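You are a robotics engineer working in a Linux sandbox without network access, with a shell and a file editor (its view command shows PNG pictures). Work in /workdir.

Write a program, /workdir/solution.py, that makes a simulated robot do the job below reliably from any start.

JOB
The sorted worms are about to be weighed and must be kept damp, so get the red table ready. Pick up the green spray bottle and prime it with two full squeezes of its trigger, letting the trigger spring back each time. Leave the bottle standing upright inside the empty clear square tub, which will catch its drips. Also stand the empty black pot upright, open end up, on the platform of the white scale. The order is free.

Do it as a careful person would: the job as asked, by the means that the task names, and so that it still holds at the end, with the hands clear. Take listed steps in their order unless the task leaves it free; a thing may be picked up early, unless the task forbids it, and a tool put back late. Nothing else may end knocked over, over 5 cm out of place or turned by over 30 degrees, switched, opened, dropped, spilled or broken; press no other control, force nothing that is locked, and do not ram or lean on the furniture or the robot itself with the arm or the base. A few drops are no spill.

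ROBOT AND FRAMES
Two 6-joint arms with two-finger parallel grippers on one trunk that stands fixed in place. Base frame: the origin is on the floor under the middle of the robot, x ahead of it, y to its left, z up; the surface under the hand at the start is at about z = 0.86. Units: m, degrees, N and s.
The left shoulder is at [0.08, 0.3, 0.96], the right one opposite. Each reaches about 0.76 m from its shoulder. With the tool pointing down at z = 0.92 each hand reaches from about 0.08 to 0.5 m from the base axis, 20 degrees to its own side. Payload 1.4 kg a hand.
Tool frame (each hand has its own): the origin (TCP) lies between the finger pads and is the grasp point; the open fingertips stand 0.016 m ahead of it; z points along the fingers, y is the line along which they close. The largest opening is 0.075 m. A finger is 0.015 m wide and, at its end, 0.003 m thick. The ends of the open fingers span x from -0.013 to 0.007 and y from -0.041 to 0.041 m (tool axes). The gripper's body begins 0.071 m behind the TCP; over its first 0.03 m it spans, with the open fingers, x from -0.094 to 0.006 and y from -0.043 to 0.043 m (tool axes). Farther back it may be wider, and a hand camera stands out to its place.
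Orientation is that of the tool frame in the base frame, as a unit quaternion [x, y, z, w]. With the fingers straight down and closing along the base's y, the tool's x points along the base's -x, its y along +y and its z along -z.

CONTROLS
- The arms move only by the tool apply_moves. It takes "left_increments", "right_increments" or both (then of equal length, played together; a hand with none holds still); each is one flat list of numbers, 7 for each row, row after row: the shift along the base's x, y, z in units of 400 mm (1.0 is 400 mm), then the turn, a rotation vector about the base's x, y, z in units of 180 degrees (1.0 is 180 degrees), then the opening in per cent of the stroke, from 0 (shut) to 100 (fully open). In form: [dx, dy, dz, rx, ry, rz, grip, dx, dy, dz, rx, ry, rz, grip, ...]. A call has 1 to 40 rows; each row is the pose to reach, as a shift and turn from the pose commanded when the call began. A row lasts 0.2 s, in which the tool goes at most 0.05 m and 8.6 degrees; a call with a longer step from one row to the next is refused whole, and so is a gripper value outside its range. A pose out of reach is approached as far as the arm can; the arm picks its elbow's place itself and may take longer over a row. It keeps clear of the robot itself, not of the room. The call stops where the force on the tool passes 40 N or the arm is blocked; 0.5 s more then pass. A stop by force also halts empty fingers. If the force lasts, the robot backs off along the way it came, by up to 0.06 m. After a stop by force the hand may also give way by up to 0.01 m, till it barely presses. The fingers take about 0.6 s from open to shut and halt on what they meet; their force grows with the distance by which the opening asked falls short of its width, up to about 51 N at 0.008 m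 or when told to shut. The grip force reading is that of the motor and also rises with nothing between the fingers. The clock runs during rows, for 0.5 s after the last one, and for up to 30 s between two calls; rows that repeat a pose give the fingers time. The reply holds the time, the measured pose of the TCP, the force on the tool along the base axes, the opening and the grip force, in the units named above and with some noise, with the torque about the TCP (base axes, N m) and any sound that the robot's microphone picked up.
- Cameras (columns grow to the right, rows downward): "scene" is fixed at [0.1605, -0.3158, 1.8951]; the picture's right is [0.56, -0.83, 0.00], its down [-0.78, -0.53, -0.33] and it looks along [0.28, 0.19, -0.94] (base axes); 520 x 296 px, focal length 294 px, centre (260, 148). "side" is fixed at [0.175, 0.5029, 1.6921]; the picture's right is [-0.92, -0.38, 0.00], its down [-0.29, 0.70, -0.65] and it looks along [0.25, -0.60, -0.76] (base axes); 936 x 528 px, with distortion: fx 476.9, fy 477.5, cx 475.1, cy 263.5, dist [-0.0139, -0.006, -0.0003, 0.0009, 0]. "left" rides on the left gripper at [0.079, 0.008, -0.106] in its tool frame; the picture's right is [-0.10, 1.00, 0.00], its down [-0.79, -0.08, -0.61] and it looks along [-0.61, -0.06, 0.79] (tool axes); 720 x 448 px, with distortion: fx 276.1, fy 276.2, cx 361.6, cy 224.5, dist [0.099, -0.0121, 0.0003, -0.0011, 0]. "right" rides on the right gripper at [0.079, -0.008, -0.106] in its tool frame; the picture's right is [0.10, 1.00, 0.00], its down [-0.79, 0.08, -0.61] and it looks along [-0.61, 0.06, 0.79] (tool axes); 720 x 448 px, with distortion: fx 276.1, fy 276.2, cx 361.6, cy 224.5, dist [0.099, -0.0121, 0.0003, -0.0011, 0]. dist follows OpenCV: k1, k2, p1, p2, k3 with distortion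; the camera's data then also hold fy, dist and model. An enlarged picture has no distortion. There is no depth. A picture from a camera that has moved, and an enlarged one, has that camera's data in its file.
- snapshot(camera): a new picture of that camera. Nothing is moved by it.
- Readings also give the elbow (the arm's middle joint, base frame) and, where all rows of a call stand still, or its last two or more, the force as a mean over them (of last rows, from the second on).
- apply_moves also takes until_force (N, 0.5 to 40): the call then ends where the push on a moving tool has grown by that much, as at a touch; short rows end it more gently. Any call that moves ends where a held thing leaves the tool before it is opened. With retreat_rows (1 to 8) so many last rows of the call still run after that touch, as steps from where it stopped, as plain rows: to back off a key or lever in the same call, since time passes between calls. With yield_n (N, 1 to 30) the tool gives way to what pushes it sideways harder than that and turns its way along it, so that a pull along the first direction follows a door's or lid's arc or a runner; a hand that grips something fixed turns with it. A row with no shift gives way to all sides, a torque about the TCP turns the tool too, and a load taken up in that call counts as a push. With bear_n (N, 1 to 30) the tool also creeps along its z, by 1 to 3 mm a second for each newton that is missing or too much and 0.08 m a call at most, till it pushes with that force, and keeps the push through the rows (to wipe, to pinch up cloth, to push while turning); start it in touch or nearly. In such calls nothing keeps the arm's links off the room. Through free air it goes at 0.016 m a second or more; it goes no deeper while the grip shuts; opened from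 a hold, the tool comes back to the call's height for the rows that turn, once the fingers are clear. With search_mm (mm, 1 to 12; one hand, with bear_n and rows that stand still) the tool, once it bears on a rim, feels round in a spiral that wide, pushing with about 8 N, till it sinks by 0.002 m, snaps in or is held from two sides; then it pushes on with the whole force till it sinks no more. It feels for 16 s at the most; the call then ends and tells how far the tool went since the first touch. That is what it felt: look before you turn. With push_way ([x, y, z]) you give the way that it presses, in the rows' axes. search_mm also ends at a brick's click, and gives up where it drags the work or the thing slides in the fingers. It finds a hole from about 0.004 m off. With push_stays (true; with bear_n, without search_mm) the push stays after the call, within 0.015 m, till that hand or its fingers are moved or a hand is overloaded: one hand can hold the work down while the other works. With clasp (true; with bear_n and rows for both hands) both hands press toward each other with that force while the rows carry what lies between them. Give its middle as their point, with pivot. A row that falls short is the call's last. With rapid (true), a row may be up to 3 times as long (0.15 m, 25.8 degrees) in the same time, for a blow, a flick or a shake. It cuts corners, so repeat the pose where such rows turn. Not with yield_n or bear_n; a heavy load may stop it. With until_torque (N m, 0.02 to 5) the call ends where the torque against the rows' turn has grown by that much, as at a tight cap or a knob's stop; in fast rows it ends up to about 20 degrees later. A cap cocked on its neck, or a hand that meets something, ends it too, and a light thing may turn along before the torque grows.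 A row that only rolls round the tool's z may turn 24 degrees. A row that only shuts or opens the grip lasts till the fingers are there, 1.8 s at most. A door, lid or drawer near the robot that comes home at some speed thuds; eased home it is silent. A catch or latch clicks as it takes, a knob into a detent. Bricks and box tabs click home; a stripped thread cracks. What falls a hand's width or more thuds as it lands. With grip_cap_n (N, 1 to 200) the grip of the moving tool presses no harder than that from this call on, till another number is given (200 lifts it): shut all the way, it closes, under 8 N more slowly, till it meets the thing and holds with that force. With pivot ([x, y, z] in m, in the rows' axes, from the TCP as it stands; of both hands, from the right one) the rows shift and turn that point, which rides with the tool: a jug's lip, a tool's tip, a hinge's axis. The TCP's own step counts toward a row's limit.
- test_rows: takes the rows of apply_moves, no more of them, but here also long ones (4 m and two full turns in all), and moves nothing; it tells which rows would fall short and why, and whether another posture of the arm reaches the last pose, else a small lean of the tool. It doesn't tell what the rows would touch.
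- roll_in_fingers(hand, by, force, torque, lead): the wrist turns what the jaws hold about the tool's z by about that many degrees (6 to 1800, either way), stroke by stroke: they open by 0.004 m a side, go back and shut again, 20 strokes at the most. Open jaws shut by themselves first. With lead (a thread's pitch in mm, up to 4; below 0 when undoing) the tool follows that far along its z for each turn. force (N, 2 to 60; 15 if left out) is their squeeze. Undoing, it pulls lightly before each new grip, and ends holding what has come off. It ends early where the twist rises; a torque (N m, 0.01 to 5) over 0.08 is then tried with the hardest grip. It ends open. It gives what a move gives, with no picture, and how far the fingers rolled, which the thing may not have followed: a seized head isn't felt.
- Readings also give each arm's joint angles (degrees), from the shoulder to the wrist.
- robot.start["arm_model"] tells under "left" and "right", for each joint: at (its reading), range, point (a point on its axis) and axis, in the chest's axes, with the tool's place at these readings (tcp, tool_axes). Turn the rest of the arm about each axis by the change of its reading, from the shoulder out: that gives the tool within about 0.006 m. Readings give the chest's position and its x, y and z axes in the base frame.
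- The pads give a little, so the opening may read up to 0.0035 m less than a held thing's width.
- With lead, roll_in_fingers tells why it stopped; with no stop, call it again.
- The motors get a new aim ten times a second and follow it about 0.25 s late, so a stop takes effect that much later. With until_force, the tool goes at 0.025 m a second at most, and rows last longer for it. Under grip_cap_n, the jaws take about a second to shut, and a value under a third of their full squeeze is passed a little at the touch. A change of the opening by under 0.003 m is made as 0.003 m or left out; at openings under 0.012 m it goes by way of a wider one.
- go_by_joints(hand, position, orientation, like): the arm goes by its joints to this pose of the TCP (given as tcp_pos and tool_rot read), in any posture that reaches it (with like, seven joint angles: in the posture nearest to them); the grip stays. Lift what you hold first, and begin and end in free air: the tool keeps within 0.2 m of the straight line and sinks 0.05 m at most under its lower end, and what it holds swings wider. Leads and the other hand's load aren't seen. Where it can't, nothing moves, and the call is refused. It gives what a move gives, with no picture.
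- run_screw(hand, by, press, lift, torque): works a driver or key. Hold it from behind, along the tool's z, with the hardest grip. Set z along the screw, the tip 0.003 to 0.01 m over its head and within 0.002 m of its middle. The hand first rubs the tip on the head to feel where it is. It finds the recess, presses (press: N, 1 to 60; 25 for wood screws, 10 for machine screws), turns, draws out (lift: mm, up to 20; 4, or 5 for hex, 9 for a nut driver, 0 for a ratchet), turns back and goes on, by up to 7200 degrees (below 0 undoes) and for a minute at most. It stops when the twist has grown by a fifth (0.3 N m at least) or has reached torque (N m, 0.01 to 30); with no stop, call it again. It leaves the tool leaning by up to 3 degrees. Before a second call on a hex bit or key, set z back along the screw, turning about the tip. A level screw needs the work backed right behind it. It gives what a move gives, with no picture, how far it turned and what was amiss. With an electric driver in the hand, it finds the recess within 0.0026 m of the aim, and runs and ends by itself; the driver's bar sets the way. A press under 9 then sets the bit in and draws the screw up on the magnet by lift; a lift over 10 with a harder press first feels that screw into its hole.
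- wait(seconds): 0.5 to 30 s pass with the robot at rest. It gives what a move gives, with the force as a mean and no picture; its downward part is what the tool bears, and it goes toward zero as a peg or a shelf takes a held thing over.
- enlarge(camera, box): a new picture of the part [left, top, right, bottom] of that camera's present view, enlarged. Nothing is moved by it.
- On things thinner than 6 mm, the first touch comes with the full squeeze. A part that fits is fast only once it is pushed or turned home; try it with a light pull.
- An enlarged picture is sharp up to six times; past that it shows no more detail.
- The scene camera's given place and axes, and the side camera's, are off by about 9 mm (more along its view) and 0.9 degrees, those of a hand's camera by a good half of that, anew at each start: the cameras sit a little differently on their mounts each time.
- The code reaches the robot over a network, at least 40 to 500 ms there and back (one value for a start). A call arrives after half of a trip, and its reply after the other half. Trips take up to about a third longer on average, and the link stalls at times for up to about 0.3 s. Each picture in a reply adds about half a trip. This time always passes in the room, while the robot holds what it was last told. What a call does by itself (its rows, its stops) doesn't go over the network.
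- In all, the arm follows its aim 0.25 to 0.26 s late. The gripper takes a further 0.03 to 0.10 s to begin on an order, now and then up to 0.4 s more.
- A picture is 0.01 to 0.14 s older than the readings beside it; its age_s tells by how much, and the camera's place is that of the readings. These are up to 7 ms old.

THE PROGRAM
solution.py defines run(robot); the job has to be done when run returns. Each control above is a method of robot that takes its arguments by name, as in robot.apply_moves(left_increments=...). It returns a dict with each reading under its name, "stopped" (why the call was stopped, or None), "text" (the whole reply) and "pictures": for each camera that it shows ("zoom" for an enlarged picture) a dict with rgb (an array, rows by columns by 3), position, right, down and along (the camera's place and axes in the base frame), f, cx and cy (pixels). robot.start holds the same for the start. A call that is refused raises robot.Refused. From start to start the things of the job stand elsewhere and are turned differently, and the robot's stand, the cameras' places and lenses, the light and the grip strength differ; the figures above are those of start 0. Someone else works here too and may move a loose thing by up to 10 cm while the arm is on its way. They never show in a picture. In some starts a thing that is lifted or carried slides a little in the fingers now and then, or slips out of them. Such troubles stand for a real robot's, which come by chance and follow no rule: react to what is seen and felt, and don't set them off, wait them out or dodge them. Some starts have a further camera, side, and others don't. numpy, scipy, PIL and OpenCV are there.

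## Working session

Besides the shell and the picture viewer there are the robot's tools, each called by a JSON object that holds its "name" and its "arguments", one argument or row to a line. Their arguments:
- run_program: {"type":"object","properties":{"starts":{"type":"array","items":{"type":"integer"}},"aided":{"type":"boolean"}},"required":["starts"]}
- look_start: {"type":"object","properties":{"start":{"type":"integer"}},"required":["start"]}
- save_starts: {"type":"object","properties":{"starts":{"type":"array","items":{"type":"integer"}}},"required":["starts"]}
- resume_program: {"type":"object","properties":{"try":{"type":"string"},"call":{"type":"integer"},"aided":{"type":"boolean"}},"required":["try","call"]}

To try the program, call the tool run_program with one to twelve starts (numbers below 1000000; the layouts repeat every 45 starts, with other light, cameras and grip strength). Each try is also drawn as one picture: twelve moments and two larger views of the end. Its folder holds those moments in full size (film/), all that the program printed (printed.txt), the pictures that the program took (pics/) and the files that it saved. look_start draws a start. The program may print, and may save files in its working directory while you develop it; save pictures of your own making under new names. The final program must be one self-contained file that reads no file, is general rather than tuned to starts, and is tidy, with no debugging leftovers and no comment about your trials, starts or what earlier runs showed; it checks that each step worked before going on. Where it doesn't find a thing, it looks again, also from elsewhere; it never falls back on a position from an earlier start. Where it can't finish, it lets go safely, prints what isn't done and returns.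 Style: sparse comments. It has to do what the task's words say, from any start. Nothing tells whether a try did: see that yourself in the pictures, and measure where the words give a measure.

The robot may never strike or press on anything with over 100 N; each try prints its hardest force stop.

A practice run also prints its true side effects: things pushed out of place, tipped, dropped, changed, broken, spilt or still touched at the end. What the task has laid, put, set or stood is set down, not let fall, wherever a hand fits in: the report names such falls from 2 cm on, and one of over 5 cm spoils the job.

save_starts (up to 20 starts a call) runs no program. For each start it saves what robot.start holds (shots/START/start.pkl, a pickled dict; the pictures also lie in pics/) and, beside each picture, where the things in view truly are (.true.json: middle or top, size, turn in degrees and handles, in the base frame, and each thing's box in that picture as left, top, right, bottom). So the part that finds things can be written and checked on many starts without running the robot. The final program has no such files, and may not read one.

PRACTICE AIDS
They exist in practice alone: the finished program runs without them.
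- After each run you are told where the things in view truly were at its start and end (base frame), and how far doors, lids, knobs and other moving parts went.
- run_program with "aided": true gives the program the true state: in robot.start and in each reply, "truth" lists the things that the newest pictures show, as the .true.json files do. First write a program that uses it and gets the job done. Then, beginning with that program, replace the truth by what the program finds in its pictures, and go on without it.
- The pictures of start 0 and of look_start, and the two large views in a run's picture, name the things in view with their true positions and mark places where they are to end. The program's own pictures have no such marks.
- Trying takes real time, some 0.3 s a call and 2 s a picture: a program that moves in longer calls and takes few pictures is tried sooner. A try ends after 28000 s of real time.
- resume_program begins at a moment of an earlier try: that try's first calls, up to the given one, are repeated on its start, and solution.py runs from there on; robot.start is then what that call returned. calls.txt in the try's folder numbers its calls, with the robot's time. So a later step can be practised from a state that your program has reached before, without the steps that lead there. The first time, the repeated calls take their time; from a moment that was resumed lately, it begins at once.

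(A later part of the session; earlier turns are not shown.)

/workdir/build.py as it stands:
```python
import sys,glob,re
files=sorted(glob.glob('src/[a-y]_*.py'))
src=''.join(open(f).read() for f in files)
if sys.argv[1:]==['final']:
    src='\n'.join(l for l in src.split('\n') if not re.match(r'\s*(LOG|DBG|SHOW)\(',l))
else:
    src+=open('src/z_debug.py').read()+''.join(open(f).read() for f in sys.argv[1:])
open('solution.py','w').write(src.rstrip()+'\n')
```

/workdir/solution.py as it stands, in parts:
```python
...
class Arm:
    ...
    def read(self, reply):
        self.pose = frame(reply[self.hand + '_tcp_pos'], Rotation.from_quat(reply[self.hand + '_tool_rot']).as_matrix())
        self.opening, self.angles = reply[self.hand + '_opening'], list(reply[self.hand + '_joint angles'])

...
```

```bash
cd /workdir && grep -v "^   #\|parked\|align\|observe\|steady" runs/068_start183/log.txt | cut -c1-150 | sed -n 1,110p
```

```text
18s calibrate left 0.9159 [0.6 2.6 2.5]
25s calibrate right 0.9271 [-2.5  6.  -3.2]
52s take bottle right z0.205 a-180 p5
75s grasp error [-0.  -3.   2.8] [0.1 0.3 0.3]
80s grasp error [0.7 0.1 4.1] [ 0.1 -0.1 -0.1]
86s grasp error [ 0.4  0.4 -1.2] [ 0.1  0.5 -0.1]
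88s shut 0.0238
88s load 0.0238 [-0.   0.4  0.9] [ 0.1  0.3 -0.4]
88s slid [ 0.1 -0.6 -0.2]
104s load 0.0238 [ 0.2 -0.   0. ] [0.1 0.1 0.1]
104s slid [-0.  -0.5 -0.2]
109s lower -6 [ 3.9 -0.4  2.6] [ 0.4 -1.2 -0.3]
111s lower -14 [ 3.4 -0.2  2.2] [ 0.7 -1.9 -0.3]
114s let go [ 0.2 -0.4  0.5]
142s take bottle right z0.143 a100 p-0
162s grasp error [-0.  -0.   2.6] [0.4 1.  0.7]
165s shut 0.0308
165s load 0.0308 [ 0.  -0.4  1.4] [ 0.5 -0.3  1.3]
165s slid [-0.7  0.9 -4.1]
182s load 0.0287 [-0.4 -0.  -2.3] [-1.3 -0.6 -0.8]
182s slid [-0.3  1.  -1.7]
188s lower -6 [ 1.5 -0.4  4.7] [ 0.5 -0.7 -0.3]
189s lower -14 [0.6 0.3 4.1] [ 0.8 -1.   0. ]
193s let go [ 0.9 -0.5  0.4]
218s take bottle right z0.205 a0 p25
231s grasp error [1.8 1.8 2.7] [ 0.9 -0.5  0.3]
234s grasp error [-2.2 -0.   0.3] [ 0.3  0.  -0.2]
237s shut 0.0238
237s load 0.0238 [-0.2  0.5  0.7] [ 0.4 -0.4 -0. ]
237s slid [ 2.3  0.8 -1.6]
251s load 0.0238 [ -6.3   0.1 -16.2] [0.8 1.5 0.7]
251s slid [ 8.6  0.7 14.6]
Setback: the bottle has slid in the fingers
257s lower -6 [-2.5 -1.1  5.3] [ 0.6 -0.2 -0.2]
259s lower -14 [-4.3 -0.6  4.9] [ 1.5 -0.2  0.1]
263s let go [ 0.5  0.  -0.5]
289s take bottle right z0.205 a0 p15
306s grasp error [ 0.5 -2.1 -1.5] [-1.8 -0.6  0.9]
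308s shut 0.0238
308s load 0.0238 [-3.   0.5 -5.5] [ 2.5  0.2 -0.5]
308s slid [5.5 0.2 6.6]
317s load 0.0238 [-0.3 -0.1 -0. ] [ 0.3  0.  -0.1]
317s slid [5.8 0.3 6.6]
  STOPPED stopped in row 9 (right hand): the held thing left the tool; the commanded pose is now the measured one
  TEXT stopped in row 9 (right hand): the held thing left the tool; the commanded pose is now the measured one
321s resume left [-0.3 -1.4 -0.1]
321s resume right [ 0.2 -0.2  0. ]
Setback: stopped in row 9 (right hand): the held thing left the tool; the commanded pose is now the measured one
325s let go [0. 0. 0.]
348s take bottle right z0.205 a0 p15
367s grasp error [ 2.2 -2.8 -0.6] [-0.4 -0.6 -0.3]
371s grasp error [ 1.7 -2.1 -2.4] [ 0.   0.1 -0.4]
375s grasp error [-0.   0.2 -0.9] [-0.2  0.5 -0. ]
378s shut 0.0238
378s load 0.0238 [ 1.5 -0.3 -0.4] [-3.7  0.7  0.4]
378s slid [-1.2  0.5  0.5]
386s load 0.0238 [ 0.3 -0.   0.1] [-0.7  0.2  0. ]
386s slid [-1.5  0.5  0.4]
  STOPPED stopped in row 9 (right hand): the held thing left the tool; the commanded pose is now the measured one
  TEXT stopped in row 9 (right hand): the held thing left the tool; the commanded pose is now the measured one
390s resume left [-0.5 -1.1 -0.5]
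390s resume right [-0.1  0.2 -0.9]
Setback: stopped in row 9 (right hand): the held thing left the tool; the commanded pose is now the measured one
394s let go [-0.1  0.4 -1. ]
417s take bottle right z0.205 a0 p15
434s grasp error [ 1.3 -2.4 -1.4] [0.  0.4 0.4]
437s shut 0.0238
437s load 0.0238 [-0.1  0.9 -0.7] [-0.9  0.3 -0. ]
437s slid [2.7 0.7 1.3]
445s load 0.0238 [-0.5 -0.  -0.3] [ 0.   0.  -0.1]
445s slid [3.2 0.8 1.6]
448s load 0.0238 [ 0.2 -0.2  1. ] [ 1.5  0.  -0.3]
448s slid [3.  0.9 0.6]
466s grasp error [ 1.8 -1.4  0.6] [ 0.   0.5 -0.3]
  TEXT heard: click
469s squeezed 0.042 True
476s grasp error [0.3 0.4 3.9] [ 0.2 -0.7  0. ]
478s grasp error [-0.6 -0.   0.2] [ 0.  -0.2  0.1]
  TEXT heard: click
480s squeezed 0.0423 True
483s let go [ 0.4  1.6 -2.8]
494s load 0.0238 [ 0.1  0.1 -0.7] [-0.6  0.1 -0. ]
494s slid [2.9 0.9 1.3]
504s load 0.0238 [-0.3  0.3 -4. ] [ 0.4 -1.3  0.1]
511s load 0.0238 [-0.2  0.2  0. ] [-0.  -0.2  0.2]
511s low 0.002462
518s lower -6 [-2.   0.4 -2.6] [-0.  -0.4 -0.2]
520s lower -14 [-1.3  1.8 -3.1] [ 0.1 -1.2  0.1]
521s lower -22 [-0.7  3.1 -3.8] [ 0.2 -2.5  0.7]
525s let go [-0.7  0.7  0.4]
548s take pot left z0.134 a0 p30
566s grasp error [ 1.5 -2.9 -1. ] [ 0.2  1.9 -1.3]
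571s shut 0.0095
571s load 0.0095 [-3.8  4.8  1.3] [ 1.  -5.2  4.6]
571s slid [ 2.3 -1.6 -1.3]
574s load 0.0095 [ 0.9  0.5 -0.4] [-0.1  0.2  1.6]
574s slid [ 1.4 -2.2 -0.9]
583s load 0.0091 [-0.4 -0.3 -0.4] [ 0.4  0.1 -0.8]
594s load 0.0091 [ 1.1  0.2 -0.5] [ 0.2 -0.1  1.6]
594s low 0.002457
600s lower -6 [-0.1  0.5 -2. ] [ 0.1 -0.1  0.4]
601s lower -14 [ 0.8 -0.1 -2.2] [-0.5 -1.   0.3]
603s lower -22 [ 2.4 -0.7 -2.2] [-0.9 -1.8  0.2]
606s let go [-0.9  0.9  3.5]
The job is done.
```

```bash
cd /workdir && awk '/take pot/{f=1} f' runs/068_start134/log.txt | grep -v "scene\|side\|parked\|grasp error" | cut -c1-170 | sed -n 1,75p
```

```text
298s take pot left z0.137 a75 p20
   #69 track pot 0.77 (0.447,0.362,0.851 y3 t3) d[ 5.1 18.4 -5.2]
   #70 track pot 0.59 (0.452,0.364,0.853 y6 t3) d[4.5 2.2 1.3]
322s shut 0.0122
   #71 track pot 0.59 (0.449,0.363,0.853 y6 t4) d[-8.1 -0.5 -3. ]
322s load 0.0122 [-6.1  2.  -2.7] [-0.7  0.7  0.1]
322s slid [ 3.2 -5.3  0.5]
   #72 track pot 0.69 (0.440,0.369,0.863 y13 t10) d[ -6.3   7.7 -18.8]
326s load 0.0083 [ 10.1   0.5 -12.6] [0.5 6.7 6.9]
326s slid [-6.9 -5.8 13.1]
Setback: the pot has slid in the fingers
334s lower -6 [ 2.  -0.3 -2. ] [-0.2 -0.5  0. ]
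335s lower -14 [ 3.3  0.7 -2.5] [ 0.2 -1.7  0.5]
337s lower -22 [ 5.6  2.1 -4.1] [ 0.9 -3.9  1.2]
341s let go [ 1.2 -0.6 -0.9]
350s observe {bottle:(0.472,-0.256,0.864 y40 t0) pot:(0.461,0.383,0.861 y-6 t0) scale:(0.792,0.144,0.865 y154 t0) tub:(0.481,-0.258,0.863 y41 t0)} {bottle:2 pot:2 scale:2
   #81 track pot 0.71 (0.449,0.355,0.858 y-4 t5) d[-11.6 -28.4  -2.9]
365s observe {bottle:(0.460,-0.282,0.864 y40 t0) pot:(0.459,0.360,0.860 y-4 t0) scale:(0.779,0.116,0.864 y154 t0) tub:(0.468,-0.285,0.862 y41 t0)} {}
365s take pot left z0.137 a75 p20
   #84 track pot 0.76 (0.454,0.370,0.850 y-1 t3) d[ 4.7 15.3 -7.6]
   #85 track pot 0.60 (0.458,0.373,0.851 y4 t4) d[4.4 3.5 0.8]
   #86 track pot 0.67 (0.459,0.372,0.853 y5 t4) d[ 0.7 -1.1  1.7]
396s shut 0.0097
   #87 track pot 0.65 (0.461,0.384,0.848 y3 t4) d[ -4.3  11.3 -11.4]
396s load 0.0097 [ 2.1 -2.7 -6.7] [ 6.8  2.1 -3.1]
396s slid [-1.3  2.1  4.4]
   #88 track pot 0.71 (0.447,0.386,0.872 y4 t9) d[-7.9  4.5 -2.5]
400s load 0.0094 [-0.4 -0.2  0.1] [1.4 3.1 1.5]
400s slid [-1.   2.3  4.3]
400s observe {bottle:(0.468,-0.269,0.864 y40 t0) pot:(0.452,0.394,0.880 y4 t10) scale:(0.787,0.128,0.863 y154 t0) tub:(0.476,-0.272,0.862 y41 t0)} {scale:2}
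   #93 track pot 0.73 (0.740,0.139,0.914 y-27 t8) d[ -7.1  27.1 -20. ]
412s load 0.0076 [ 5.9  3.1 -8.3] [ 7.  11.3 18.5]
412s observe {bottle:(0.481,-0.258,0.864 y40 t0) pot:(0.748,0.144,0.922 y-27 t9) scale:(0.802,0.143,0.867 y154 t0) tub:(0.491,-0.260,0.864 y41 t0)} {scale:2}
   #98 track pot 0.72 (0.787,0.082,0.939 y-28 t21) d[ 24.  -44.7  29.9]
424s load 0.0054 [-0.2  0.6 -2.9] [-19.   -9.5   0.9]
424s low 0.04656
   #99 track pot 0.73 (0.744,0.132,0.906 y-31 t4) d[ 1.6 -0.7  0.7]
430s load 0.0054 [0.  0.7 0. ] [-0.3 -0.8 -1. ]
430s low 0.02311
Setback: the pot does not come down
447s lower -6 [-0.  -0.5 -4.6] [-0.1 -0.6 -0.1]
449s lower -14 [ 4.  -1.4 -5. ] [-0.4 -1.6 -0.1]
451s lower -22 [ 5.7 -1.4 -5.9] [-0.8 -3.2  0.1]
454s let go [0.5 0.1 0.3]
462s observe {bottle:(0.467,-0.268,0.864 y40 t0) pot:(0.570,0.194,0.861 y-1 t0) scale:(0.787,0.130,0.864 y154 t0) tub:(0.475,-0.271,0.862 y41 t0)} {bottle:2 pot:2 scale:2
   #109 track pot 0.63 (0.554,0.193,0.853 y2 t5) d[-15.3  -0.3  -7.6]
480s observe {bottle:(0.465,-0.266,0.864 y40 t0) pot:(0.567,0.196,0.860 y2 t0) scale:(0.785,0.133,0.865 y154 t0) tub:(0.474,-0.269,0.863 y41 t0)} {}
480s take pot left z0.137 a-15 p20
   #112 track pot 0.71 (0.562,0.193,0.850 y2 t5) d[ 8.1 -0.6 -2.9]
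   #113 track pot 0.65 (0.565,0.196,0.852 y6 t7) d[2.8 3.8 1.1]
   #114 track pot 0.71 (0.566,0.193,0.853 y7 t7) d[ 1.2 -3.   1.2]
511s shut 0.0101
   #115 track pot 0.65 (0.575,0.196,0.848 y1 t2) d[ 6.2  2.5 -6.5]
511s load 0.0101 [-1.9  0.5 -3.7] [-0.5 -6.4 -6.3]
511s slid [0.8 1.4 4. ]
   #116 track pot 0.66 (0.577,0.196,0.875 y1 t2) d[ 1.8 -0.1  0.6]
515s load 0.0101 [0.4 0.2 0.7] [-0.  -0.3  0.5]
515s slid [0.4 1.2 3.2]
515s observe {bottle:(0.479,-0.264,0.864 y40 t0) pot:(0.592,0.198,0.884 y2 t6) scale:(0.797,0.134,0.863 y154 t0) tub:(0.486,-0.266,0.862 y41 t0)} {scale:2}
   #121 track pot 0.61 (0.741,0.118,0.941 y40 t8) d[-1.2 -1.6  2.8]
524s load 0.0101 [4.8 2.3 0.3] [-3.8  7.1 10.2]
524s observe {bottle:(0.476,-0.253,0.864 y40 t0) pot:(0.752,0.131,0.949 y40 t5) scale:(0.796,0.147,0.866 y155 t0) tub:(0.485,-0.255,0.863 y41 t0)} {scale:2}
   #127 track pot 0.65 (0.779,0.113,0.916 y45 t8) d[ 0.2 -0.4  0. ]
536s load 0.0101 [-0.   0.5 -0.4] [-0.4  0.1  0.6]
536s low 0.002151
541s lower -6 [ 1.4 -0.5 -7.4] [ 0.1 -0.2  0.3]
543s lower -14 [ 2.2 -1.4 -7.8] [-0.1 -1.1  0.3]
545s lower -22 [ 3.6 -1.4 -8.1] [-0.3 -2.1  0.3]
547s lower -30 [ 4.9 -2.2 -9.1] [-0.6 -3.2  0.3]
550s let go [ 1.1 -0.6  0.8]
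561s observe {bottle:(0.467,-0.266,0.864 y40 t0) pot:(0.789,0.124,0.890 y-1 t0) scale:(0.787,0.133,0.863 y154 t0) tub:(0.476,-0.268,0.862 y41 t0)} {bottle:2 pot:2 scale:2
The job is done.
```

View /workdir/runs/068_start134/film.png

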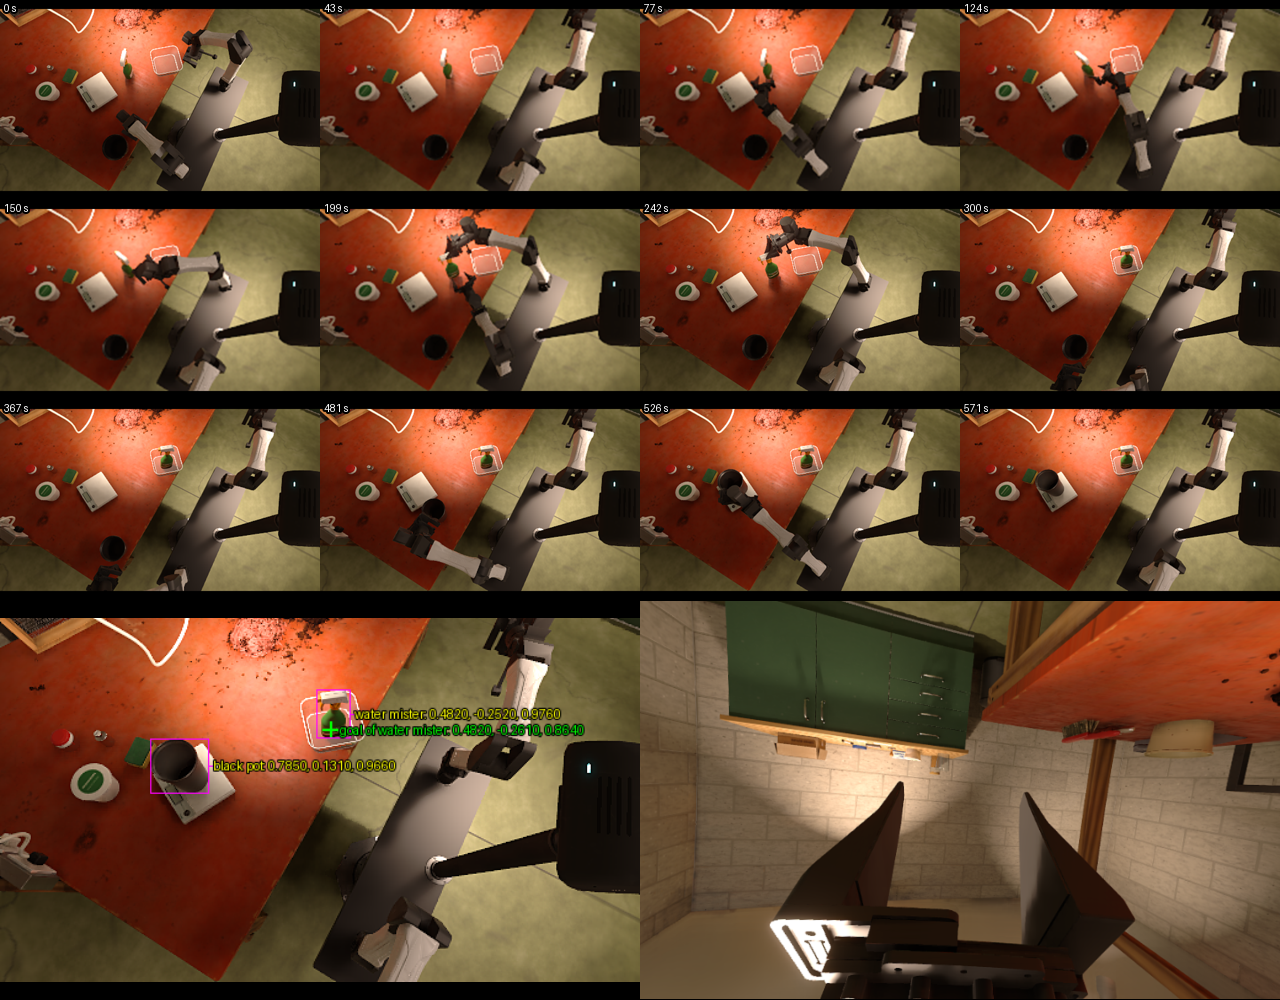

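```bash
cd /workdir && python3 build.py final && awk 'length>128' solution.py | wc -l && grep -n "truth\|LOG\|DBG\|SHOW\|open(" solution.py; python3 - <<'EOF'
import ast,re
s=open('solution.py').read(); t=ast.parse(s)
names=[n.name for n in ast.walk(t) if isinstance(n,(ast.FunctionDef,ast.ClassDef))]
for n in t.body:
    if isinstance(n,ast.Assign):
        names+=[x.id for tg in n.targets for x in ast.walk(tg) if isinstance(x,ast.Name)]
print([n for n in names if len(re.findall(r'\b'+n+r'\b',s))<2], len(s.split('\n')))
EOF
cp solution.py final_069.py; head -30 solution.py
```

```text
0
['run'] 1502
"""Prime the spray bottle, stand it in the tub, and stand the pot on the scale."""
import itertools
from collections import Counter, namedtuple
from contextlib import contextmanager, suppress
from copy import copy
from operator import itemgetter

import cv2
import numpy as np
from numpy.linalg import inv, norm
from scipy.spatial import ConvexHull
from scipy.spatial.transform import Rotation

TABLE = 0.86
UP = np.array([0.0, 0.0, 1.0])
first, second = itemgetter(0), itemgetter(1)


# ---------------------------------------------------------------- geometry

def spin(axis, degrees):
    c, s = np.cos(np.radians(degrees)), np.sin(np.radians(degrees))
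    return np.array({'x': [[1, 0, 0], [0, c, -s], [0, s, c]],
                     'y': [[c, 0, s], [0, 1, 0], [-s, 0, c]],
                     'z': [[c, -s, 0], [s, c, 0], [0, 0, 1]]}[axis], float)


def from_rotvec(w):
    return cv2.Rodrigues(np.array(w, float))[0]
```

{"name": "run_program", "arguments": {
  "starts": [188,189,190,191,192,193,194,195,196,197,198,200]
}}

```text
start 188: the program ran to its end; ended at 335 s after 207 calls; force stops 0; side effects: none; picture: runs/069_start188/film.png
truly, at the start (base frame, m): water mister middle [0.816, -0.102, 0.972], turned 152.0 degrees; water mister trigger middle [0.843, -0.116, 1.04], turned to -0.0 degrees (shut 0.0, open 20.0); weigh tub top [0.555, -0.378, 0.864], turned 115.0 degrees; black pot middle [0.583, 0.282, 0.936], turned -131.0 degrees; scale platform top [0.553, -0.055, 0.889], turned -123.0 degrees; tare key middle [0.432, -0.072, 0.882], slid to -0.0 (shut 0.0, open 0.002); clear weighing tub middle [0.555, -0.378, 0.899], turned 115.0 degrees; scale power key middle [0.521, 0.064, 0.882], slid to -0.0 (shut 0.0, open 0.002); scale middle [0.533, -0.042, 0.875], turned -123.0 degrees
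truly, at the end (base frame, m): water mister middle [0.582, -0.381, 0.976], turned -150.0 degrees; water mister trigger middle [0.608, -0.366, 1.044], turned to -0.0 degrees (shut 0.0, open 20.0); weigh tub top [0.556, -0.378, 0.864], turned 115.0 degrees; black pot middle [0.554, -0.056, 0.966], turned -169.0 degrees
truly, parts that move: water mister trigger turns from 0 (shut) to 20 (open) degrees: -0 at the start, -0 to 20 on the way, -0 at the end; tare key slides from 0 (shut) to 2 (open) mm: -0 at the start, -0 to -0 on the way, -0 at the end; scale power key slides from 0 (shut) to 2 (open) mm: -0 at the start, -0 to -0 on the way, -0 at the end; small lamp turns from -30 (shut) to 30 (open) degrees: 0 at the start, 0 to 0 on the way, 0 at the end; small lamp knob turns from 0 (shut) to 90 (open) degrees: 90 at the start, 90 to 90 on the way, 90 at the end
The job is done.

start 189: the program ran to its end; ended at 259 s after 184 calls; force stops 0; side effects: none; picture: runs/069_start189/film.png
truly, at the start (base frame, m): water mister middle [0.7, 0.139, 0.972], turned -170.0 degrees; water mister trigger middle [0.731, 0.144, 1.04], turned to -0.0 degrees (shut 0.0, open 20.0); weigh tub top [0.377, -0.141, 0.864], turned 36.0 degrees; black pot middle [0.391, 0.546, 0.936], turned 175.0 degrees; scale platform top [0.621, 0.366, 0.889], turned 170.0 degrees; clear weighing tub middle [0.377, -0.141, 0.899], turned 36.0 degrees; tare key middle [0.557, 0.471, 0.882], slid to -0.0 (shut 0.0, open 0.002); scale middle [0.625, 0.389, 0.875], turned 170.0 degrees; scale power key middle [0.717, 0.443, 0.882], slid to -0.0 (shut 0.0, open 0.002)
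truly, at the end (base frame, m): water mister middle [0.387, -0.134, 0.976], turned -126.0 degrees; water mister trigger middle [0.405, -0.11, 1.044], turned to -0.0 degrees (shut 0.0, open 20.0); weigh tub top [0.377, -0.141, 0.864], turned 36.0 degrees; black pot middle [0.619, 0.37, 0.966], turned 157.0 degrees
truly, parts that move: water mister trigger turns from 0 (shut) to 20 (open) degrees: -0 at the start, -0 to 20 on the way, -0 at the end; tare key slides from 0 (shut) to 2 (open) mm: -0 at the start, -0 to -0 on the way, -0 at the end; scale power key slides from 0 (shut) to 2 (open) mm: -0 at the start, -0 to -0 on the way, -0 at the end; small lamp turns from -30 (shut) to 30 (open) degrees: 0 at the start, 0 to 0 on the way, 0 at the end; small lamp knob turns from 0 (shut) to 90 (open) degrees: 90 at the start, 90 to 90 on the way, 90 at the end
The job is done.

start 190: the program ran to its end; ended at 219 s after 153 calls; force stops 0; side effects: none; picture: runs/069_start190/film.png
truly, at the start (base frame, m): water mister middle [0.641, -0.054, 0.972], turned -101.0 degrees; water mister trigger middle [0.647, -0.024, 1.04], turned to -0.0 degrees (shut 0.0, open 20.0); weigh tub top [0.497, -0.251, 0.864], turned -66.0 degrees; black pot middle [0.491, 0.338, 0.936], turned 159.0 degrees; scale platform top [0.466, 0.079, 0.889], turned -126.0 degrees; scale power key middle [0.438, 0.198, 0.882], slid to -0.0 (shut 0.0, open 0.002); clear weighing tub middle [0.497, -0.251, 0.899], turned -66.0 degrees; tare key middle [0.344, 0.067, 0.882], slid to -0.0 (shut 0.0, open 0.002); scale middle [0.447, 0.093, 0.875], turned -126.0 degrees
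truly, at the end (base frame, m): water mister middle [0.507, -0.228, 0.976], turned -127.0 degrees; water mister trigger middle [0.525, -0.203, 1.044], turned to -0.0 degrees (shut 0.0, open 20.0); weigh tub top [0.497, -0.251, 0.864], turned -65.0 degrees; black pot middle [0.47, 0.082, 0.966], turned 136.0 degrees
truly, parts that move: water mister trigger turns from 0 (shut) to 20 (open) degrees: -0 at the start, -0 to 20 on the way, -0 at the end; scale power key slides from 0 (shut) to 2 (open) mm: -0 at the start, -0 to -0 on the way, -0 at the end; tare key slides from 0 (shut) to 2 (open) mm: -0 at the start, -0 to -0 on the way, -0 at the end; small lamp turns from -30 (shut) to 30 (open) degrees: 0 at the start, 0 to 0 on the way, 0 at the end
The job is done.

start 191: the program ran to its end; ended at 288 s after 189 calls; force stops 0; side effects: none; picture: runs/069_start191/film.png
truly, at the start (base frame, m): water mister middle [0.563, -0.086, 0.972], turned 87.0 degrees; water mister trigger middle [0.561, -0.117, 1.04], turned to -0.0 degrees (shut 0.0, open 20.0); weigh tub top [0.46, -0.277, 0.864], turned -27.0 degrees; black pot middle [0.518, 0.409, 0.936], turned -170.0 degrees; scale platform top [0.595, 0.142, 0.889], turned 1.0 degrees; clear weighing tub middle [0.46, -0.277, 0.899], turned -27.0 degrees; scale power key middle [0.515, 0.049, 0.882], slid to -0.0 (shut 0.0, open 0.002); scale middle [0.595, 0.119, 0.875], turned 1.0 degrees
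truly, at the end (base frame, m): water mister middle [0.472, -0.277, 0.976], turned -150.0 degrees; water mister trigger middle [0.498, -0.261, 1.044], turned to -0.0 degrees (shut 0.0, open 20.0); weigh tub top [0.461, -0.277, 0.864], turned -27.0 degrees; black pot middle [0.602, 0.139, 0.966], turned 138.0 degrees; scale platform top [0.595, 0.142, 0.889], turned 1.0 degrees
truly, parts that move: water mister trigger turns from 0 (shut) to 20 (open) degrees: -0 at the start, -0 to 20 on the way, -0 at the end; scale power key slides from 0 (shut) to 2 (open) mm: -0 at the start, -0 to -0 on the way, -0 at the end; tare key slides from 0 (shut) to 2 (open) mm: -0 at the start, -0 to -0 on the way, -0 at the end; small lamp turns from -30 (shut) to 30 (open) degrees: 0 at the start, 0 to 0 on the way, 0 at the end; small lamp knob turns from 0 (shut) to 90 (open) degrees: 90 at the start, 90 to 90 on the way, 90 at the end
The job is done.

start 192: the program ran to its end; ended at 270 s after 145 calls; force stops 0; side effects: none; picture: runs/069_start192/film.png
truly, at the start (base frame, m): water mister middle [0.74, -0.225, 0.972], turned 173.0 degrees; water mister trigger middle [0.771, -0.229, 1.04], turned to -0.0 degrees (shut 0.0, open 20.0); weigh tub top [0.455, -0.407, 0.864], turned -31.0 degrees; black pot middle [0.449, 0.197, 0.936], turned -10.0 degrees; scale platform top [0.671, 0.046, 0.889], turned 67.0 degrees; clear weighing tub middle [0.455, -0.407, 0.899], turned -31.0 degrees; scale power key middle [0.724, -0.065, 0.882], slid to -0.0 (shut 0.0, open 0.002); scale middle [0.693, 0.036, 0.875], turned 67.0 degrees
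truly, at the end (base frame, m): water mister middle [0.483, -0.392, 0.976], turned -161.0 degrees; water mister trigger middle [0.512, -0.382, 1.044], turned to -0.0 degrees (shut 0.0, open 20.0); black pot middle [0.671, 0.048, 0.966], turned -42.0 degrees; scale platform top [0.671, 0.046, 0.889], turned 67.0 degrees
truly, parts that move: water mister trigger turns from 0 (shut) to 20 (open) degrees: -0 at the start, -0 to 20 on the way, -0 at the end; scale power key slides from 0 (shut) to 2 (open) mm: -0 at the start, -0 to -0 on the way, -0 at the end; tare key slides from 0 (shut) to 2 (open) mm: -0 at the start, -0 to -0 on the way, -0 at the end; small lamp turns from -30 (shut) to 30 (open) degrees: 0 at the start, 0 to 0 on the way, 0 at the end; small lamp knob turns from 0 (shut) to 90 (open) degrees: 90 at the start, 90 to 90 on the way, 90 at the end
The job is done.

start 193: the program ran to its end; ended at 588 s after 293 calls; force stops 0; side effects: none; picture: runs/069_start193/film.png
truly, at the start (base frame, m): water mister middle [0.674, -0.111, 0.972], turned 20.0 degrees; water mister trigger middle [0.645, -0.121, 1.04], turned to -0.0 degrees (shut 0.0, open 20.0); weigh tub top [0.476, -0.274, 0.864], turned 80.0 degrees; black pot middle [0.589, 0.328, 0.936], turned 27.0 degrees; scale platform top [0.537, 0.112, 0.889], turned 8.0 degrees; clear weighing tub middle [0.476, -0.274, 0.899], turned 80.0 degrees; scale middle [0.541, 0.089, 0.875], turned 8.0 degrees; scale power key middle [0.47, 0.01, 0.882], slid to -0.0 (shut 0.0, open 0.002); tare key middle [0.63, 0.032, 0.882], slid to -0.0 (shut 0.0, open 0.002)
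truly, at the end (base frame, m): water mister middle [0.497, -0.288, 0.976], turned -151.0 degrees; water mister trigger middle [0.524, -0.274, 1.044], turned to -0.0 degrees (shut 0.0, open 20.0); weigh tub top [0.477, -0.274, 0.864], turned 80.0 degrees; black pot middle [0.528, 0.119, 0.966], turned -2.0 degrees; scale platform top [0.537, 0.112, 0.889], turned 8.0 degrees
truly, parts that move: water mister trigger turns from 0 (shut) to 20 (open) degrees: -0 at the start, -0 to 20 on the way, -0 at the end; scale power key slides from 0 (shut) to 2 (open) mm: -0 at the start, -0 to -0 on the way, -0 at the end; tare key slides from 0 (shut) to 2 (open) mm: -0 at the start, -0 to -0 on the way, -0 at the end; small lamp turns from -30 (shut) to 30 (open) degrees: 0 at the start, 0 to 0 on the way, 0 at the end
The job is done.

start 194: the program ran to its end; ended at 233 s after 148 calls; force stops 0; side effects: none; picture: runs/069_start194/film.png
truly, at the start (base frame, m): water mister middle [0.64, -0.11, 0.972], turned 169.0 degrees; water mister trigger middle [0.67, -0.115, 1.04], turned to -0.0 degrees (shut 0.0, open 20.0); weigh tub top [0.432, -0.303, 0.864], turned 69.0 degrees; black pot middle [0.343, 0.21, 0.936], turned -2.0 degrees; scale platform top [0.643, 0.096, 0.889], turned -22.0 degrees; clear weighing tub middle [0.432, -0.303, 0.899], turned 69.0 degrees; scale middle [0.634, 0.073, 0.875], turned -22.0 degrees; tare key middle [0.683, -0.021, 0.882], slid to -0.0 (shut 0.0, open 0.002)
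truly, at the end (base frame, m): water mister middle [0.456, -0.298, 0.976], turned -150.0 degrees; water mister trigger middle [0.482, -0.282, 1.044], turned to -0.0 degrees (shut 0.0, open 20.0); weigh tub top [0.433, -0.303, 0.864], turned 69.0 degrees; black pot middle [0.657, 0.091, 0.966], turned -45.0 degrees
truly, parts that move: water mister trigger turns from 0 (shut) to 20 (open) degrees: -0 at the start, -0 to 20 on the way, -0 at the end; tare key slides from 0 (shut) to 2 (open) mm: -0 at the start, -0 to -0 on the way, -0 at the end; small lamp turns from -30 (shut) to 30 (open) degrees: 0 at the start, 0 to 0 on the way, 0 at the end; scale power key slides from 0 (shut) to 2 (open) mm: -0 at the start, -0 to -0 on the way, -0 at the end; small lamp knob turns from 0 (shut) to 90 (open) degrees: 90 at the start, 90 to 90 on the way, 90 at the end
The job is done.

start 195: the program ran to its end; ended at 408 s after 231 calls; force stops 0; side effects: none; picture: runs/069_start195/film.png
truly, at the start (base frame, m): water mister middle [0.696, -0.17, 0.972], turned -67.0 degrees; water mister trigger middle [0.684, -0.142, 1.04], turned to -0.0 degrees (shut 0.0, open 20.0); weigh tub top [0.534, -0.274, 0.864], turned -92.0 degrees; black pot middle [0.484, 0.312, 0.936], turned 21.0 degrees; scale platform top [0.571, 0.023, 0.889], turned 0.0 degrees; clear weighing tub middle [0.534, -0.274, 0.899], turned -92.0 degrees; scale power key middle [0.49, -0.069, 0.882], slid to -0.0 (shut 0.0, open 0.002); scale middle [0.571, 0.0, 0.875], turned 0.0 degrees; tare key middle [0.652, -0.069, 0.882], slid to -0.0 (shut 0.0, open 0.002)
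truly, at the end (base frame, m): water mister middle [0.54, -0.294, 0.976], turned -139.0 degrees; water mister trigger middle [0.563, -0.274, 1.044], turned to -0.0 degrees (shut 0.0, open 20.0); weigh tub top [0.535, -0.274, 0.864], turned -92.0 degrees; black pot middle [0.569, 0.016, 0.966], turned -54.0 degrees; scale platform top [0.571, 0.023, 0.889], turned 0.0 degrees
truly, parts that move: water mister trigger turns from 0 (shut) to 20 (open) degrees: -0 at the start, -0 to 20 on the way, -0 at the end; scale power key slides from 0 (shut) to 2 (open) mm: -0 at the start, -0 to -0 on the way, -0 at the end; tare key slides from 0 (shut) to 2 (open) mm: -0 at the start, -0 to -0 on the way, -0 at the end; small lamp turns from -30 (shut) to 30 (open) degrees: 0 at the start, 0 to 0 on the way, 0 at the end; small lamp knob turns from 0 (shut) to 90 (open) degrees: 90 at the start, 90 to 90 on the way, 90 at the end
The job is done.

start 196: the program ran to its end; ended at 283 s after 190 calls; force stops 0; side effects: none; picture: runs/069_start196/film.png
truly, at the start (base frame, m): water mister middle [0.733, -0.164, 0.972], turned 90.0 degrees; water mister trigger middle [0.733, -0.195, 1.04], turned to -0.0 degrees (shut 0.0, open 20.0); weigh tub top [0.453, -0.46, 0.864], turned -82.0 degrees; black pot middle [0.466, 0.294, 0.936], turned 150.0 degrees; scale platform top [0.499, -0.039, 0.889], turned -77.0 degrees; tare key middle [0.427, -0.139, 0.882], slid to -0.0 (shut 0.0, open 0.002); clear weighing tub middle [0.453, -0.46, 0.899], turned -82.0 degrees; scale power key middle [0.391, 0.019, 0.882], slid to -0.0 (shut 0.0, open 0.002); scale middle [0.476, -0.045, 0.875], turned -77.0 degrees
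truly, at the end (base frame, m): water mister middle [0.491, -0.459, 0.976], turned -169.0 degrees; water mister trigger middle [0.521, -0.453, 1.044], turned to -0.0 degrees (shut 0.0, open 20.0); weigh tub top [0.453, -0.46, 0.864], turned -82.0 degrees; black pot middle [0.499, -0.041, 0.966], turned 87.0 degrees; clear weighing tub middle [0.453, -0.46, 0.899], turned -82.0 degrees
truly, parts that move: water mister trigger turns from 0 (shut) to 20 (open) degrees: -0 at the start, -0 to 20 on the way, -0 at the end; tare key slides from 0 (shut) to 2 (open) mm: -0 at the start, -0 to -0 on the way, -0 at the end; scale power key slides from 0 (shut) to 2 (open) mm: -0 at the start, -0 to -0 on the way, -0 at the end; small lamp turns from -30 (shut) to 30 (open) degrees: 0 at the start, 0 to 0 on the way, 0 at the end; small lamp knob turns from 0 (shut) to 90 (open) degrees: 90 at the start, 90 to 90 on the way, 90 at the end
The job is done.

start 197: the program ran to its end; ended at 345 s after 176 calls; force stops 0; side effects: none; picture: runs/069_start197/film.png
truly, at the start (base frame, m): water mister middle [0.738, -0.252, 0.972], turned -55.0 degrees; water mister trigger middle [0.721, -0.227, 1.04], turned to -0.0 degrees (shut 0.0, open 20.0); weigh tub top [0.492, -0.448, 0.864], turned 81.0 degrees; black pot middle [0.386, 0.142, 0.936], turned 88.0 degrees; scale platform top [0.428, -0.129, 0.889], turned 93.0 degrees; scale middle [0.451, -0.127, 0.875], turned 93.0 degrees; clear weighing tub middle [0.492, -0.448, 0.899], turned 81.0 degrees; scale power key middle [0.524, -0.205, 0.882], slid to -0.0 (shut 0.0, open 0.002); tare key middle [0.516, -0.043, 0.882], slid to -0.0 (shut 0.0, open 0.002)
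truly, at the end (base frame, m): water mister middle [0.5, -0.454, 0.976], turned -160.0 degrees; water mister trigger middle [0.529, -0.443, 1.044], turned to -0.0 degrees (shut 0.0, open 20.0); weigh tub top [0.493, -0.448, 0.864], turned 81.0 degrees; black pot middle [0.422, -0.139, 0.966], turned -10.0 degrees; scale platform top [0.428, -0.129, 0.889], turned 93.0 degrees
truly, parts that move: water mister trigger turns from 0 (shut) to 20 (open) degrees: -0 at the start, -0 to 20 on the way, -0 at the end; scale power key slides from 0 (shut) to 2 (open) mm: -0 at the start, -0 to -0 on the way, -0 at the end; tare key slides from 0 (shut) to 2 (open) mm: -0 at the start, -0 to -0 on the way, -0 at the end; small lamp turns from -30 (shut) to 30 (open) degrees: 0 at the start, 0 to 0 on the way, 0 at the end
The job is done.

start 198: the program ran to its end; ended at 328 s after 201 calls; force stops 0; side effects: none; picture: runs/069_start198/film.png
truly, at the start (base frame, m): water mister middle [0.754, -0.033, 0.972], turned -80.0 degrees; water mister trigger middle [0.749, -0.002, 1.04], turned to -0.0 degrees (shut 0.0, open 20.0); weigh tub top [0.475, -0.341, 0.864], turned 18.0 degrees; black pot middle [0.421, 0.427, 0.936], turned -19.0 degrees; scale platform top [0.685, 0.231, 0.889], turned -50.0 degrees; clear weighing tub middle [0.475, -0.341, 0.899], turned 18.0 degrees; scale power key middle [0.562, 0.234, 0.882], slid to -0.0 (shut 0.0, open 0.002); scale middle [0.666, 0.216, 0.875], turned -50.0 degrees; tare key middle [0.666, 0.11, 0.882], slid to -0.0 (shut 0.0, open 0.002)
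truly, at the end (base frame, m): water mister middle [0.492, -0.335, 0.976], turned -149.0 degrees; water mister trigger middle [0.519, -0.32, 1.044], turned to -0.0 degrees (shut 0.0, open 20.0); weigh tub top [0.476, -0.341, 0.864], turned 18.0 degrees; black pot middle [0.692, 0.231, 0.966], turned -41.0 degrees
truly, parts that move: water mister trigger turns from 0 (shut) to 20 (open) degrees: -0 at the start, -0 to 20 on the way, -0 at the end; scale power key slides from 0 (shut) to 2 (open) mm: -0 at the start, -0 to -0 on the way, -0 at the end; tare key slides from 0 (shut) to 2 (open) mm: -0 at the start, -0 to -0 on the way, -0 at the end; small lamp turns from -30 (shut) to 30 (open) degrees: 0 at the start, 0 to 0 on the way, 0 at the end
The job is done.

start 200: the program ran to its end; ended at 241 s after 156 calls; force stops 0; side effects: none; picture: runs/069_start200/film.png
truly, at the start (base frame, m): water mister middle [0.667, -0.117, 0.972], turned -106.0 degrees; water mister trigger middle [0.676, -0.087, 1.04], turned to -0.0 degrees (shut 0.0, open 20.0); weigh tub top [0.489, -0.319, 0.864], turned -32.0 degrees; black pot middle [0.432, 0.336, 0.936], turned -125.0 degrees; scale platform top [0.662, 0.137, 0.889], turned 94.0 degrees; clear weighing tub middle [0.489, -0.319, 0.899], turned -32.0 degrees; scale middle [0.685, 0.139, 0.875], turned 94.0 degrees
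truly, at the end (base frame, m): water mister middle [0.512, -0.318, 0.976], turned -149.0 degrees; water mister trigger middle [0.538, -0.302, 1.044], turned to -0.0 degrees (shut 0.0, open 20.0); weigh tub top [0.49, -0.319, 0.864], turned -32.0 degrees; black pot middle [0.671, 0.125, 0.966], turned 180.0 degrees
truly, parts that move: water mister trigger turns from 0 (shut) to 20 (open) degrees: -0 at the start, -0 to 20 on the way, -0 at the end; small lamp turns from -30 (shut) to 30 (open) degrees: 0 at the start, 0 to 0 on the way, 0 at the end; scale power key slides from 0 (shut) to 2 (open) mm: -0 at the start, -0 to -0 on the way, -0 at the end; tare key slides from 0 (shut) to 2 (open) mm: -0 at the start, -0 to -0 on the way, -0 at the end
The job is done.
```

```bash
cd /workdir; for r in runs/069_*; do echo "$r: $(tr '\n' '|' < $r/printed.txt | cut -c1-400)"; done; cat o1.py; head -5 runs/069_start196/calls.txt; ls runs/069_start196
```

```text
runs/069_start188: The job is done.|
runs/069_start189: The job is done.|
runs/069_start190: The job is done.|
runs/069_start191: The job is done.|
runs/069_start192: The job is done.|
runs/069_start193: The job is done.|
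runs/069_start194: The job is done.|
runs/069_start195: The job is done.|
runs/069_start196: The job is done.|
runs/069_start197: The job is done.|
runs/069_start198: The job is done.|
runs/069_start200: The job is done.|
import glob,re,numpy as np
out=[]
for f in sorted(glob.glob('runs/0[345]*/log.txt')):
    if f.split('/')[1][:3]<'037': continue
    L=[l for l in open(f) if ' observe ' in l]
    if not L: continue
    l=L[-1]
    b=re.search(r'bottle:\(([-\d.]+),([-\d.]+),([-\d.]+) y(-?\d+)',l); t=re.search(r'tub:\(([-\d.]+),([-\d.]+),([-\d.]+) y(-?\d+)',l)
    if not b or not t: continue
    b=np.array(b.groups(),float); t=np.array(t.groups(),float)
    d=b[:2]-t[:2]
    if np.hypot(*d)>0.1: continue
    a=np.linspace(0,6.283,60); pts=np.c_[0.04*np.sign(np.cos(a))*abs(np.cos(a))**(2/2.9),0.0244*np.sign(np.sin(a))*abs(np.sin(a))**(2/2.9)]
    def R(y): y=np.radians(y); return np.array([[np.cos(y),-np.sin(y)],[np.sin(y),np.cos(y)]])
    p=(pts@R(b[3]).T+d)@R(t[3])
    out.append((0.076-abs(p).max(),f.split('/')[1],d*1000))
out.sort(key=lambda x:x[0])
for o in out[:15]: print('%.0f'%(o[0]*1000),o[1],o[2].round())
print(len(out), np.percentile([o[0] for o in out],[10,50,90])*1000, np.mean([o[2] for o in out],0), np.std([o[2] for o in out],0))
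1 14.0 s apply_moves
2 17.7 s apply_moves
3 17.8 s snapshot
4 21.8 s apply_moves
5 25.4 s apply_moves
calls.txt
film
film.png
pics
printed.txt
solution.py
```

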